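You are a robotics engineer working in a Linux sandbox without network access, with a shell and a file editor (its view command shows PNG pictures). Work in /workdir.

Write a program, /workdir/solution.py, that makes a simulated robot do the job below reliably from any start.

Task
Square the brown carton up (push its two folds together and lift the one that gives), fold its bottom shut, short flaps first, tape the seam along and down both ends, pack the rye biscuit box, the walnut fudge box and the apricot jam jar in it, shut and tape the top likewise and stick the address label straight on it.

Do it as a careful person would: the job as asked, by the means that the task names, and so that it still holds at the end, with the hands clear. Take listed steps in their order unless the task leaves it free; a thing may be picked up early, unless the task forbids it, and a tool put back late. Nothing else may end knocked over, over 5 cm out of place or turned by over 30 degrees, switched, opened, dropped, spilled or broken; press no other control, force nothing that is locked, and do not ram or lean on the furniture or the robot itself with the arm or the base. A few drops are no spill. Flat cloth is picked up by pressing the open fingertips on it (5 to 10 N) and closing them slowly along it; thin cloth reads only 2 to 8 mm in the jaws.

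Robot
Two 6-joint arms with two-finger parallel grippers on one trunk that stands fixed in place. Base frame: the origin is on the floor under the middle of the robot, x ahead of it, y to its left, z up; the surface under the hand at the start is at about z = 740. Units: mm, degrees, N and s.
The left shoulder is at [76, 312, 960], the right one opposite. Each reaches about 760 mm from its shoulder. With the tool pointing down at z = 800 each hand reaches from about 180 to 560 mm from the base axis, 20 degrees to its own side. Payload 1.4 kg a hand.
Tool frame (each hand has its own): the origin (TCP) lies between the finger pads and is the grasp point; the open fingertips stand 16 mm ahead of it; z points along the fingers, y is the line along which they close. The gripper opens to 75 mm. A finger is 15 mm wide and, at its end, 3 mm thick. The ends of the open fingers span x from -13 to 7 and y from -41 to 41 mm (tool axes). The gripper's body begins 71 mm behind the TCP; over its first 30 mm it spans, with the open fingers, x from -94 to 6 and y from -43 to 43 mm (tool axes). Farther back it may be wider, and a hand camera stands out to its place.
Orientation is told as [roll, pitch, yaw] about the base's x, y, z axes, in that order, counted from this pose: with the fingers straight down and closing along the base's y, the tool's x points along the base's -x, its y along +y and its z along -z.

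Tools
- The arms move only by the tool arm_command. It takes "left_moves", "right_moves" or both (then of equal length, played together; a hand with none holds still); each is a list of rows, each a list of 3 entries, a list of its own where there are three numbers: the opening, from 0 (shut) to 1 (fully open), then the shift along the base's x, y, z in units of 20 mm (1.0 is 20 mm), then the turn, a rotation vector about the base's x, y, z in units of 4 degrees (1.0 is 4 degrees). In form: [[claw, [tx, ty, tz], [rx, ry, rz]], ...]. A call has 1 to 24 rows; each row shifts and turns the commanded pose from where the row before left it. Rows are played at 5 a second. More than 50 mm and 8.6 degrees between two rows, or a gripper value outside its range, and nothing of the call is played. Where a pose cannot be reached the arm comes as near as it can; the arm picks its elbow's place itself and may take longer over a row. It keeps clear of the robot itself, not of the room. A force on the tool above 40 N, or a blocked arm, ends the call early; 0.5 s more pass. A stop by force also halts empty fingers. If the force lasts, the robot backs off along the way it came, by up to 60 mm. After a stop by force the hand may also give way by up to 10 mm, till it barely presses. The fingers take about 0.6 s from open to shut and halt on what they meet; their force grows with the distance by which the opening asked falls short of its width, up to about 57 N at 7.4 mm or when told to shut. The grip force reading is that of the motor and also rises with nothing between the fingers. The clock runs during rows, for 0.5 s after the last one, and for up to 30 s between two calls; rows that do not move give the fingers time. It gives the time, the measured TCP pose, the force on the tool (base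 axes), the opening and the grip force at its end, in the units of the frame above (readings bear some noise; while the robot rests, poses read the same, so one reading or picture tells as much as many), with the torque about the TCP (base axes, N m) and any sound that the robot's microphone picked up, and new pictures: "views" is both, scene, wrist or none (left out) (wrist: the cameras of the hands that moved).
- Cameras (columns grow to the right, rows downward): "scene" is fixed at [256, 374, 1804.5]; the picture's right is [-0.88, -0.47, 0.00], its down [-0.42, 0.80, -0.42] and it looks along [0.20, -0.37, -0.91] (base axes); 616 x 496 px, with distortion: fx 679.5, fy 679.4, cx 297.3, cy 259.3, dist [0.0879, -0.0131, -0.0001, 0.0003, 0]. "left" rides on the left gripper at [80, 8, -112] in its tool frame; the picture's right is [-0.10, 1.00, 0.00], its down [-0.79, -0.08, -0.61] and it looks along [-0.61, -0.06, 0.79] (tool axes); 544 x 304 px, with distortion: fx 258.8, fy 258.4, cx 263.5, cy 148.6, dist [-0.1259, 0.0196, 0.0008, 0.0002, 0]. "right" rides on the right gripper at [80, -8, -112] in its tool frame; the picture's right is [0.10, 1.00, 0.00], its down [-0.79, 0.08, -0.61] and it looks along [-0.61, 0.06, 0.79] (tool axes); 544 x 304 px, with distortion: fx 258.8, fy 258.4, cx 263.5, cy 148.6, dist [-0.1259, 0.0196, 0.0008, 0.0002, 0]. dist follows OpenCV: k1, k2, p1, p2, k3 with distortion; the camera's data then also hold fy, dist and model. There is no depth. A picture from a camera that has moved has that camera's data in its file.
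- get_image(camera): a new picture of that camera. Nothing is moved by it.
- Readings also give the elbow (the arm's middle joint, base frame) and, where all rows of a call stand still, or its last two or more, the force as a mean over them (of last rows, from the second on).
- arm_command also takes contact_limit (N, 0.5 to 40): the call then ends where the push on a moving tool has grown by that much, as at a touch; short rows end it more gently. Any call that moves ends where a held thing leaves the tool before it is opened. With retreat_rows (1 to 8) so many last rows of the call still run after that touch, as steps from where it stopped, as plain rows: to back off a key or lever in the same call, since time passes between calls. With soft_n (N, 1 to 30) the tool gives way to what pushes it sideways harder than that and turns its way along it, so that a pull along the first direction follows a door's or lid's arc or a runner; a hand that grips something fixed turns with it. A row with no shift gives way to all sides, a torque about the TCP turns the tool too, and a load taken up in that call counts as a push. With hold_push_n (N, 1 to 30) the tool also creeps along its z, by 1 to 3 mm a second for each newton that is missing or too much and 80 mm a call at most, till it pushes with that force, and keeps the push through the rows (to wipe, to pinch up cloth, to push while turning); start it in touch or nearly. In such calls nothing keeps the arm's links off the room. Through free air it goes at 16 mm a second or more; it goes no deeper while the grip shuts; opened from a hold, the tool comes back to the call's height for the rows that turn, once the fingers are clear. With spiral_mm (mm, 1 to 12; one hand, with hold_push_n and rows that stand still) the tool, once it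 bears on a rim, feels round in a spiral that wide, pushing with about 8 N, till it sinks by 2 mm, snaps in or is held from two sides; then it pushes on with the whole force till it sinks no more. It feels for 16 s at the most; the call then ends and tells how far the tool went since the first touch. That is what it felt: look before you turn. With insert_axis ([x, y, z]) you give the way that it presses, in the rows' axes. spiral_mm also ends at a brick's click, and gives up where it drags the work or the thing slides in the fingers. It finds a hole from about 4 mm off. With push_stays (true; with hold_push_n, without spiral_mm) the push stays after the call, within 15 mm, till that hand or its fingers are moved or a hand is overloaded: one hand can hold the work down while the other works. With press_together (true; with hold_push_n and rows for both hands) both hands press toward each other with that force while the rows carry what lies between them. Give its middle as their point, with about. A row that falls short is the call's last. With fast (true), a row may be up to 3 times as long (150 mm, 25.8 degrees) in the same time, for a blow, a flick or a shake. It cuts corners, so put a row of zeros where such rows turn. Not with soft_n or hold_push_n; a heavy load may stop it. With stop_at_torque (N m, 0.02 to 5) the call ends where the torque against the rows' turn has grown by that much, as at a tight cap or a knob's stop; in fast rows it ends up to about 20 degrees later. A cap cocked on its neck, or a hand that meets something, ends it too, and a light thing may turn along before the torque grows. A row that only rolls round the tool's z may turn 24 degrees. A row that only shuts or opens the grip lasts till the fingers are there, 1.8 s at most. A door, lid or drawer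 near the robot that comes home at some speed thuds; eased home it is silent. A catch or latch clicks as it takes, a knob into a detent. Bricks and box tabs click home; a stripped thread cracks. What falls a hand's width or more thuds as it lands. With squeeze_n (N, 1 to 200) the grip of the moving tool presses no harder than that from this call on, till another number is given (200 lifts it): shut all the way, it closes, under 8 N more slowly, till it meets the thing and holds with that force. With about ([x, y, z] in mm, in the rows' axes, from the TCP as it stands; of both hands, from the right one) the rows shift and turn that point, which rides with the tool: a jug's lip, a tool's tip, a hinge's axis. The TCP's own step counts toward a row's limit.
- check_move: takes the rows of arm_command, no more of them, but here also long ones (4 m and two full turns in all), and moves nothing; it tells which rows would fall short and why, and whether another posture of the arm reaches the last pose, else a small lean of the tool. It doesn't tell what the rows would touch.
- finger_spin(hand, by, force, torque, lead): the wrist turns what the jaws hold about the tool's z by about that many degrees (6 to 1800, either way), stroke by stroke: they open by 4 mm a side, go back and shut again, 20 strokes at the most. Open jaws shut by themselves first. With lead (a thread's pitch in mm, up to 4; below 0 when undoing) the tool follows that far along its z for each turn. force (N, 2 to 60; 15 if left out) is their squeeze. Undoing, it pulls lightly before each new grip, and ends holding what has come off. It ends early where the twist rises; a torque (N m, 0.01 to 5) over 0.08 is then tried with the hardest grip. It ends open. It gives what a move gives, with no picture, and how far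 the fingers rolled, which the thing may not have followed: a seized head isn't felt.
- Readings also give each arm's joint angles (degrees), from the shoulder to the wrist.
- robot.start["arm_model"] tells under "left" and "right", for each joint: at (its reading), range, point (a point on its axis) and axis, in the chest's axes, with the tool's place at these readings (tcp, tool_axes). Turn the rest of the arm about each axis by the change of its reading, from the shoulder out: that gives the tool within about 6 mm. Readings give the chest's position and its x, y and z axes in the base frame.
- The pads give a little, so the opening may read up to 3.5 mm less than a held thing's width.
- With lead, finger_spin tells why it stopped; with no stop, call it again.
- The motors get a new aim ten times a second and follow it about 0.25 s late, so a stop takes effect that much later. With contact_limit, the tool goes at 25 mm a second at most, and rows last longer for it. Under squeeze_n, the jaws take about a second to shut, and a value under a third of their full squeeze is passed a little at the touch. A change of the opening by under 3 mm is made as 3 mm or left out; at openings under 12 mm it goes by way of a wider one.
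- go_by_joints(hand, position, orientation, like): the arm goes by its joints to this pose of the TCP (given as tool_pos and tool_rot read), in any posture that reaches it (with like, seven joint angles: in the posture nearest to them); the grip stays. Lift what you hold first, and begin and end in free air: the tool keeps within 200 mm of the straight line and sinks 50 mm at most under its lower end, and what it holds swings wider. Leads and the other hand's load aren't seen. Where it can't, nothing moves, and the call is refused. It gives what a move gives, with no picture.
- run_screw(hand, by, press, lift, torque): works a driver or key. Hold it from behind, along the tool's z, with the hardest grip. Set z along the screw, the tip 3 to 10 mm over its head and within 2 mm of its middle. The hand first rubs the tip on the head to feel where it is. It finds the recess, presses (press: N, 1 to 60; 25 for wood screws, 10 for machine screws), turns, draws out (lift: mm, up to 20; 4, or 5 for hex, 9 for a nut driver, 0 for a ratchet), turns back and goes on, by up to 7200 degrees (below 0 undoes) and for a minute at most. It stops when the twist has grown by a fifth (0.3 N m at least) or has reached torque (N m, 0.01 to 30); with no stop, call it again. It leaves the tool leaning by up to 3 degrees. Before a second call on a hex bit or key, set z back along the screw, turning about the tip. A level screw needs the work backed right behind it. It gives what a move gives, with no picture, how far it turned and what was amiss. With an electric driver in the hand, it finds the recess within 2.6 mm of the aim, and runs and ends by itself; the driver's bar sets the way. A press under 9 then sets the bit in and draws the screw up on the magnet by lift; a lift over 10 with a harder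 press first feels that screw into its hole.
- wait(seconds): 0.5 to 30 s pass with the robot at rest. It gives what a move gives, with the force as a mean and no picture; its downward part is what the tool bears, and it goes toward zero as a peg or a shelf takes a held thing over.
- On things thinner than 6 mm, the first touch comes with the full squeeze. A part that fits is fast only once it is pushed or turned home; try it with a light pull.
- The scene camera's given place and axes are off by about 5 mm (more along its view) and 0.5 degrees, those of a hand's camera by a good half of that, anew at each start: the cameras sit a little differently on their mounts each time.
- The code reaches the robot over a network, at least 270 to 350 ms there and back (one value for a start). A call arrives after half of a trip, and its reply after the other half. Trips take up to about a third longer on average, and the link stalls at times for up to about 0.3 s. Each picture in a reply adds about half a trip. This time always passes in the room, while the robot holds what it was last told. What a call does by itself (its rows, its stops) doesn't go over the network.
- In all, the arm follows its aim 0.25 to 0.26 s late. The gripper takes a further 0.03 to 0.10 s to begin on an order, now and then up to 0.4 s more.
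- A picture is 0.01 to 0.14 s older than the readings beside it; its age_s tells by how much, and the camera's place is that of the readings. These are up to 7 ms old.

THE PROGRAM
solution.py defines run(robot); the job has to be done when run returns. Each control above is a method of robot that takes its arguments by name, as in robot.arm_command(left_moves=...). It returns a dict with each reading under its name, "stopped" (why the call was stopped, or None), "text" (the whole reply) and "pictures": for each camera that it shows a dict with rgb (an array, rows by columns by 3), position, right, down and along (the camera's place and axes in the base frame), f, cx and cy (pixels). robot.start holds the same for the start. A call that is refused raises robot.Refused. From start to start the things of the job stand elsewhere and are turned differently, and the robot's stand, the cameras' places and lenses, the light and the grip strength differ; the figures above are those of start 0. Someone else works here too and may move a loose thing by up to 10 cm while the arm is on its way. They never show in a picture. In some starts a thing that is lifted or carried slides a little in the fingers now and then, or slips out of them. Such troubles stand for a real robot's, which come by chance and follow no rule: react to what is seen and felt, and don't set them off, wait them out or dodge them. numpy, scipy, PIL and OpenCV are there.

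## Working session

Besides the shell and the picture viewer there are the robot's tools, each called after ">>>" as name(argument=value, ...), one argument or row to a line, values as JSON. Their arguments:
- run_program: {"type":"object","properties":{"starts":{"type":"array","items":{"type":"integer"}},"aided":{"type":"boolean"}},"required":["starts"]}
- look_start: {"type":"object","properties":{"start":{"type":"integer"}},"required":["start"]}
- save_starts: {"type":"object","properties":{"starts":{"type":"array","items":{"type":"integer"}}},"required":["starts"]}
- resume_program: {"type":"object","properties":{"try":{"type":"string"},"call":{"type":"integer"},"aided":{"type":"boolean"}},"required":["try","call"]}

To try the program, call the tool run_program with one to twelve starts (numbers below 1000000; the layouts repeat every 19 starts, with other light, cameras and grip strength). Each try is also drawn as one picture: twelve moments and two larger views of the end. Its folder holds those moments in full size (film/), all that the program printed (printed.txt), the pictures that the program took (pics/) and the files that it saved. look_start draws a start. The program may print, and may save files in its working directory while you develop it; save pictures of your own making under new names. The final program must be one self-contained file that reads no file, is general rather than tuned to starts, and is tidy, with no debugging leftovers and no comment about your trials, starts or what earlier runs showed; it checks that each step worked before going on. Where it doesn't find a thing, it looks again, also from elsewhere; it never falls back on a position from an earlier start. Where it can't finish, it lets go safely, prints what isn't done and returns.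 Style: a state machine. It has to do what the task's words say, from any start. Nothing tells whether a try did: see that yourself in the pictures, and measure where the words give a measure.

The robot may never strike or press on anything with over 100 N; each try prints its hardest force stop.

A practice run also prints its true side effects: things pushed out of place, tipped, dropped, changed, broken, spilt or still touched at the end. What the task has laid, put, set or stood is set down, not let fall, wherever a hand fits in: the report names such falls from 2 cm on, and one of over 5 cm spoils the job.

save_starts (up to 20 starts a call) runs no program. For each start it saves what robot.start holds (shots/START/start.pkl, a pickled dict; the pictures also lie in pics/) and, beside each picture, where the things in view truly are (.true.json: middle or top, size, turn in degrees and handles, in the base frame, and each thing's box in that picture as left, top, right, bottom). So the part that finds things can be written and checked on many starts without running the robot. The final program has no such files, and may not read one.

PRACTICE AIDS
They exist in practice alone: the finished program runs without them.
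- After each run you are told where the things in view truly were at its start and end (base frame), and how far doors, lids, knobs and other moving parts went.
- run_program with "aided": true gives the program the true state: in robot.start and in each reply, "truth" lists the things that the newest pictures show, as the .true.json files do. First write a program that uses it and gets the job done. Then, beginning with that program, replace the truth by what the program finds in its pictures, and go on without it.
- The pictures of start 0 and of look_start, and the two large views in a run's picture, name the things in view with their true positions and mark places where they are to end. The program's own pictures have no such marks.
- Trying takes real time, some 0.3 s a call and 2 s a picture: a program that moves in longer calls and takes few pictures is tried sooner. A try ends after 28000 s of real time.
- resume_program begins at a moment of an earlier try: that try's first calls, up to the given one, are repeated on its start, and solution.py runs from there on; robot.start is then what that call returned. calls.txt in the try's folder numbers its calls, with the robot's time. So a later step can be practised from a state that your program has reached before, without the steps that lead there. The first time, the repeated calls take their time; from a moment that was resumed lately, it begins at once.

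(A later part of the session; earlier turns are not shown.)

View /workdir/v/a.png

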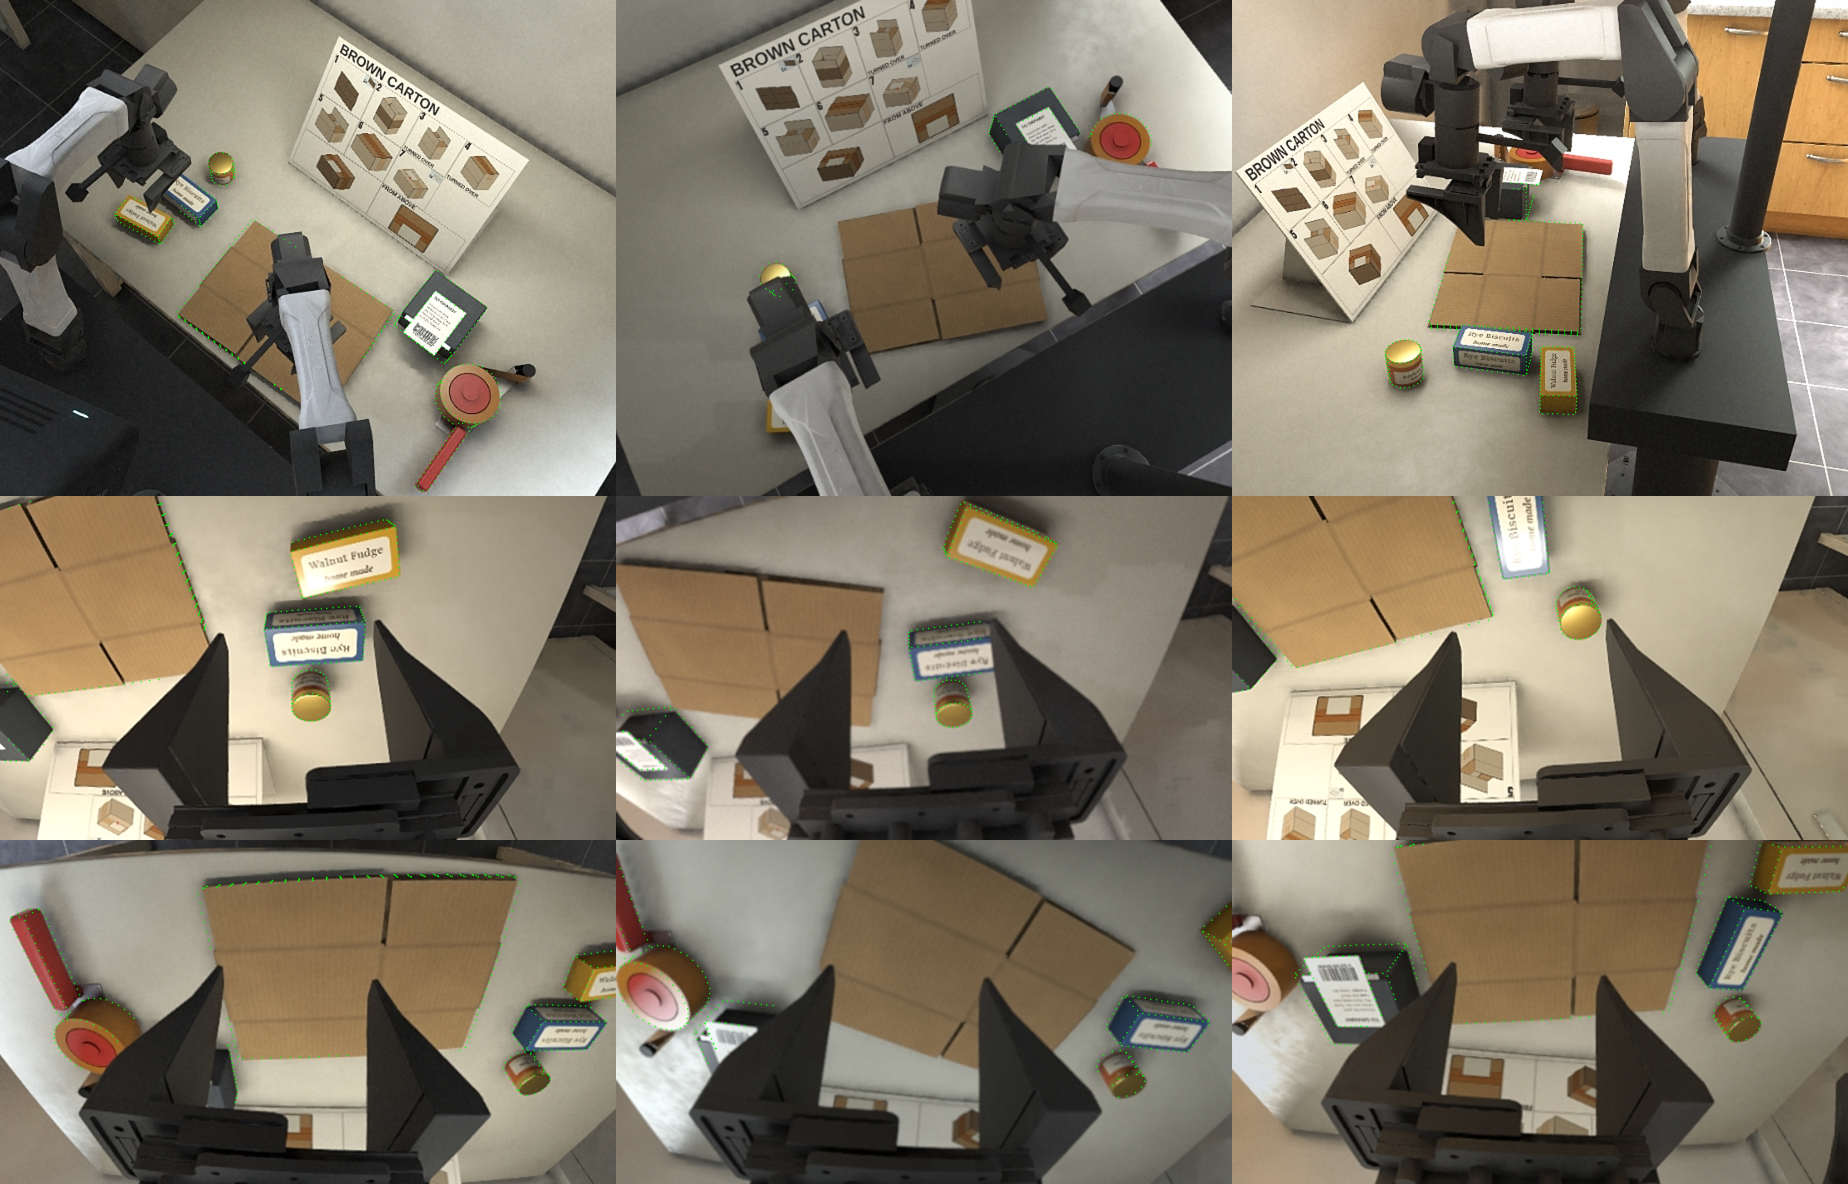

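```bash
cd /workdir; ls; ls runs | tail -5; wc -l dev/*.py; cat dev/kin.py dev/lib.py
```

```text
dev
pics
runs
shots
solution.py
st
start0
v
080_start7
081_start7
082_start7
083_start7
084_start7
   29 dev/cam.py
   28 dev/camerr.py
  110 dev/col.py
   22 dev/colr.py
   14 dev/fitk.py
   12 dev/flap.py
   88 dev/fold.py
   28 dev/gs.py
   19 dev/gun.py
   64 dev/kin.py
   13 dev/lay.py
  108 dev/lib.py
    2 dev/p.py
    8 dev/pinch.py
  149 dev/see.py
   22 dev/sheet.py
   62 dev/srch.py
   18 dev/t.py
   16 dev/tab.py
   13 dev/tab2.py
   15 dev/turn.py
   30 dev/x_fold.py
   11 dev/z.py
  881 total
import numpy as np
from scipy.spatial.transform import Rotation as Rot
R0=np.diag([-1.,1,-1])
SIDE={'left':1,'right':-1}
LIM=np.array([[-148,173],[-88,118],[2,175],[-88,88],[2,178],[-118,118]],float)
def rot(axis,deg):
    a=np.array(axis,float); return Rot.from_rotvec(a/np.linalg.norm(a)*np.radians(deg)).as_matrix()
X,Y,Z=np.eye(3)
def rpy(r,p,y): return Rot.from_euler('xyz',[r,p,y],degrees=True).as_matrix()@R0
def to_rpy(R): return Rot.from_matrix(R@R0.T).as_euler('xyz',degrees=True)
def frame(z,y=None,x=None):
    z=np.array(z,float); z/=np.linalg.norm(z)
    if y is not None:
        y=np.array(y,float); y=y-z*(y@z); y/=np.linalg.norm(y); x=np.cross(y,z)
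    else:
        x=np.array(x,float); x=x-z*(x@z); x/=np.linalg.norm(x); y=np.cross(z,x)
    return np.c_[x,y,z]
FORE=np.hypot(245,60); FA=np.degrees(np.arctan2(60,245))
def ik(hand,p,R,pts=False):
    """six joint readings, or None"""
    s=SIDE[hand]; w=np.array(p,float)-166.3*R[:,2]-44*R[:,0]-[60,300*s,960]
    a=np.degrees(np.arctan2(w[1],w[0])); Rl=rot(Z,-a)@R; z=Rl[:,2]
    yaw=np.degrees(np.arcsin(np.clip(z[1],-1,1))); pit=np.degrees(np.arctan2(-z[2],z[0]))
    Q=(rot(Y,pit)@rot(Z,yaw)).T@Rl
    roll=np.degrees(np.arctan2(Q[2,1],Q[1,1]))
    r=np.hypot(w[0],w[1])-20-74*np.cos(np.radians(pit)); h=w[2]+74*np.sin(np.radians(pit))
    d=np.hypot(r,h)
    if d>264+FORE or d<20: return None
    A=np.degrees(np.arccos((264**2+d*d-FORE**2)/(2*264*d))); B=np.degrees(np.arccos((264**2+FORE**2-d*d)/(2*264*FORE)))
    q2=90-np.degrees(np.arctan2(h,r))-A
    fp=q2+90-B+FA
    q3=90+fp-q2; q4=pit-fp
    q=np.array([-s*a,q2,q3,q4,90+s*yaw,-s*roll])
    if pts:
        u=rot(Z,a)@X; b=np.array([60,300*s,960.])
        e=b+u*(20+264*np.sin(np.radians(q2)))+Z*264*np.cos(np.radians(q2))
        return q,dict(sh=b+20*u,el=e,j4=b+u*(20+r)+Z*h,w=b+w)
    return q
def margin(hand,p,R):
    q=ik(hand,p,R)
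    if q is None: return -99
    return float(np.min(np.minimum(q-LIM[:,0],LIM[:,1]-q)))
def fk(hand,q):
    """TCP, tool axes, Jacobian (mm per rad; rad per rad)"""
    s=SIDE[hand]; o=np.array([60,300*s,960.]); ax=[];pt=[]
    R=rot(Z,-s*q[0]); ax.append(-s*Z); pt.append(o)
    o=o+R@[20,0,0]; ax.append(R@Y); pt.append(o); R=R@rot(Y,q[1])
    o=o+R@[0,0,264]; ax.append(R@Y); pt.append(o); R=R@rot(Y,q[2]-90)
    o=o+R@[245,0,60]; ax.append(R@Y); pt.append(o); R=R@rot(Y,q[3])
    o=o+R@[74,0,0]; ax.append(s*R@Z); pt.append(o); R=R@rot(Z,s*(q[4]-90))
    ax.append(-s*R@X); pt.append(o); R=R@rot(X,-s*q[5])
    R=R@np.array([[0,0,1.],[0,1,0],[-1,0,0]]); p=o+R@[44,0,166.3]
    return p,R,np.array([np.r_[np.cross(a,p-c),a] for a,c in zip(ax,pt)]).T
KP=np.array([300,280,300,15,14,11.])
def loaded(hand,p,R,F,at=None):
    """command that leaves the tool at p,R while it pushes with F (N) at the point at"""
    q=ik(hand,p,R); J=fk(hand,q)[2]; F=np.array(F,float)
    T=np.zeros(3) if at is None else np.cross(np.array(at)-p,F)
    tau=(J[:3].T@F+J[3:].T@T)/1000
    return fk(hand,q+np.degrees(tau/KP))[:2]
if __name__=='__main__':
    np.set_printoptions(precision=1,suppress=True)
    for h,p,r in (('right',[378.1,-429.1,893.8],(10,20.2,30)),('left',[325.0, 526.2, 957.2],(-20,-10,40))):
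        a=fk(h,ik(h,p,rpy(*r))); print(a[0],to_rpy(a[1]))
import numpy as np, pickle, json, warnings; warnings.simplefilter("ignore")
from kin import *
np.set_printoptions(precision=1,suppress=True,linewidth=200)
HANDS=('left','right')
def rv(R): return np.degrees(Rot.from_matrix(R).as_rotvec())
def rm(v): return Rot.from_rotvec(np.radians(v)).as_matrix()
def I(v): return '('+','.join(str(int(round(x))) for x in v)+')'
def V(*a): return np.array(a,float)
class Bot:
    def __init__(s,robot):
        s.r=robot; s.last=robot.start; s.n=0; s.verb=70; s.strict=True; s.T={}; s.grip={}; s.cmd={}; s.pics={}
        s.take(robot.start)
        for h in HANDS: s.sync(h); s.grip[h]=1. if s.last[h+'_finger_gap']>70 else 0.
        s.S={}
        try: s.cmd,s.grip,s.S,T=pickle.load(open(s.key(),'rb')); s.T={**T,**s.T}; print('state restored')
        except Exception: pass
    def key(s): return '/workdir/st/%.1f_%s_%s.pkl'%(s.last['time_s'],I(s.pos('left')),I(s.pos('right')))
    def keep(s): pickle.dump((s.cmd,s.grip,s.S,s.T),open(s.key(),'wb'))
    def take(s,r):
        if 'left_tool_pos' in r: s.last=r
        for t in r.get('truth') or []: s.T[t['name'].replace('brown carton ','')]=t
        s.fresh={t['name'].replace('brown carton ','') for t in r.get('truth') or []}
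        s.pics.update(r.get('pictures') or {})
        return r
    def pos(s,h): return V(*s.last[h+'_tool_pos'])
    def ori(s,h): return rpy(*s.last[h+'_tool_rot'])
    def F(s,h): return V(*s.last[h+'_ft_force'])
    def gap(s,h): return s.last[h+'_finger_gap']
    def sync(s,h): s.cmd[h]=(s.pos(h),s.ori(h))
    def show(s,tag='',hands=HANDS):
        o=f'[{s.n}] {tag}'
        for h in ([hands] if isinstance(hands,str) else hands): o+=f' |{h[0]} {I(s.pos(h))} e{I(s.pos(h)-s.cmd[h][0])} F{I(s.F(h))} g{s.gap(h):.0f}'
        print(o)
    def rows(s,tr,**kw):
        """tr: hand -> list of (p,R,grip)"""
        n=max(len(v) for v in tr.values()); r=None
        if hasattr(s,'guard'): s.guard(tr)
        for i in range(0,n,24):
            a={}
            for h,v in tr.items():
                v=v+[v[-1]]*(n-len(v)); rows=[]; p,R=s.cmd[h]
                for q,Q,g in v[i:i+24]:
                    rows.append([float(g),((q-p)/20).tolist(),(rv(Q@R.T)/4).tolist()]); p,R=q,Q
                    m=margin(h,q,Q)
                    if m<0: print('  LIMIT',h,q,to_rpy(Q),ik(h,q,Q)); raise SystemExit
                a[h+'_moves']=rows; s.cmd[h]=(p,R); s.grip[h]=g
            r=s.take(s.r.arm_command(**a,**kw)); s.n+=1
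            s.log(tr)
            odd=[l for l in r['text'].split('\n') if not l.startswith(('time_s','left_','right_','chest')) and 'joints allow' not in l and not l.startswith('stops so far')]
            if odd or r['stopped']: print(f'  [{s.n}] note',[l[:s.verb] for l in odd])
            if r['stopped']:
                for h in tr: s.sync(h)
                if s.strict and 'contact_limit' not in kw and 'stop_at_torque' not in kw:
                    s.keep(); s.show('STOP '+str(r['stopped'])[:150]); s.img(); raise SystemExit
                s.keep(); break
            for h in tr:
                if any(l.startswith(h+' hand out of reach') for l in odd): s.sync(h)
            s.keep()
        return r
    def log(s,tr):
        with open('log.jsonl','a') as f:
            for h in HANDS:
                f.write(json.dumps(dict(n=s.n,h=h,moved=h in tr,stopped=bool(s.last['stopped']),cp=s.cmd[h][0].tolist(),cr=to_rpy(s.cmd[h][1]).tolist(),p=s.last[h+'_tool_pos'],r=s.last[h+'_tool_rot'],q=s.last[h+'_joint angles'],F=s.last[h+'_ft_force'],T=s.last[h+'_wrist_torque']))+'\n')
    def go(s,left=None,right=None,v=30,w=7,hold=0,**kw):
        return s.path(left=[left] if left is not None else None,right=[right] if right is not None else None,v=v,w=w,hold=hold,**kw)
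    def path(s,left=None,right=None,v=30,w=7,hold=0,**kw):
        """waypoints (p,R[,grip]); None keeps"""
        W={h:x for h,x in (('left',left),('right',right)) if x is not None}
        cur={h:(*s.cmd[h],s.grip[h]) for h in W}; tr={h:[] for h in W}
        for k in range(max(len(x) for x in W.values())):
            nx={}
            for h in W:
                t=tuple(W[h][min(k,len(W[h])-1)])+(None,None)
                nx[h]=tuple(cur[h][j] if t[j] is None else (np.array(t[j],float) if j<2 else t[j]) for j in range(3))
            n=max(1,*[int(np.ceil(max(np.linalg.norm(nx[h][0]-cur[h][0])/v,np.linalg.norm(rv(nx[h][1]@cur[h][1].T))/w)-1e-6)) for h in W])
            for h in W:
                d=rv(nx[h][1]@cur[h][1].T)
                for i in range(1,n+1): tr[h].append((cur[h][0]+(nx[h][0]-cur[h][0])*i/n,rm(d*i/n)@cur[h][1],nx[h][2]))
            cur=nx
        for h in W: tr[h]+=[tr[h][-1]]*hold
        return s.rows(tr,**kw)
    def swing(s,left=None,right=None,v=35,w=8,**kw):
        W={h:x for h,x in (('left',left),('right',right)) if x is not None}
        q={h:(ik(h,*s.cmd[h]),ik(h,*W[h][:2])) for h in W}
        for h in W:
            if margin(h,*W[h][:2])<0: print('swing LIMIT',h,q[h][1]); raise SystemExit
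        n=1
        while True:
            tr={h:[fk(h,a+(c-a)*i/n)[:2] for i in range(n+1)] for h,(a,c) in q.items()}
            k=max(max(np.linalg.norm(B[0]-A[0])/v,np.linalg.norm(rv(B[1]@A[1].T))/w) for h in W for A,B in zip(tr[h],tr[h][1:]))
            if k<=1: break
            n=max(n+1,int(n*k))
        return s.rows({h:[(*x,W[h][2] if len(W[h])>2 else s.grip[h]) for x in tr[h][1:]] for h in W},**kw)
    def mv(s,h,p=None,R=None,g=None,**kw): return s.go(**{h:(p,R,g)},**kw)
    def by(s,h,d,**kw): return s.mv(h,s.cmd[h][0]+d,**kw)
    def jaw(s,h,g,**kw): return s.mv(h,g=g,hold=2,**kw)
    def img(s,c='scene'):
        r=s.take(s.r.get_image(camera=c)); s.n+=1; return r['pictures'][c]
    def wait(s,t): r=s.take(s.r.wait(seconds=t)); s.n+=1; s.keep(); return r
    def joints(s,h,p,R,**kw):
        r=s.take(s.r.go_by_joints(hand=h,position=[float(x) for x in p],orientation=to_rpy(R).tolist(),**kw)); s.n+=1; s.cmd[h]=(np.array(p,float),R); return r
    def angles(s,tag=''):
        o=[]
        for k in sorted(s.fresh):
            t=s.T[k]
            if 'now' in t: o.append(f"{''.join(w[0] for w in k.split())}={t['now']:.0f}")
        c=s.T.get('brown carton')
        print('   ',tag,' '.join(o), I([*c['centre'],c['yaw'],c['tilt']]) if 'brown carton' in s.fresh else '')
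```

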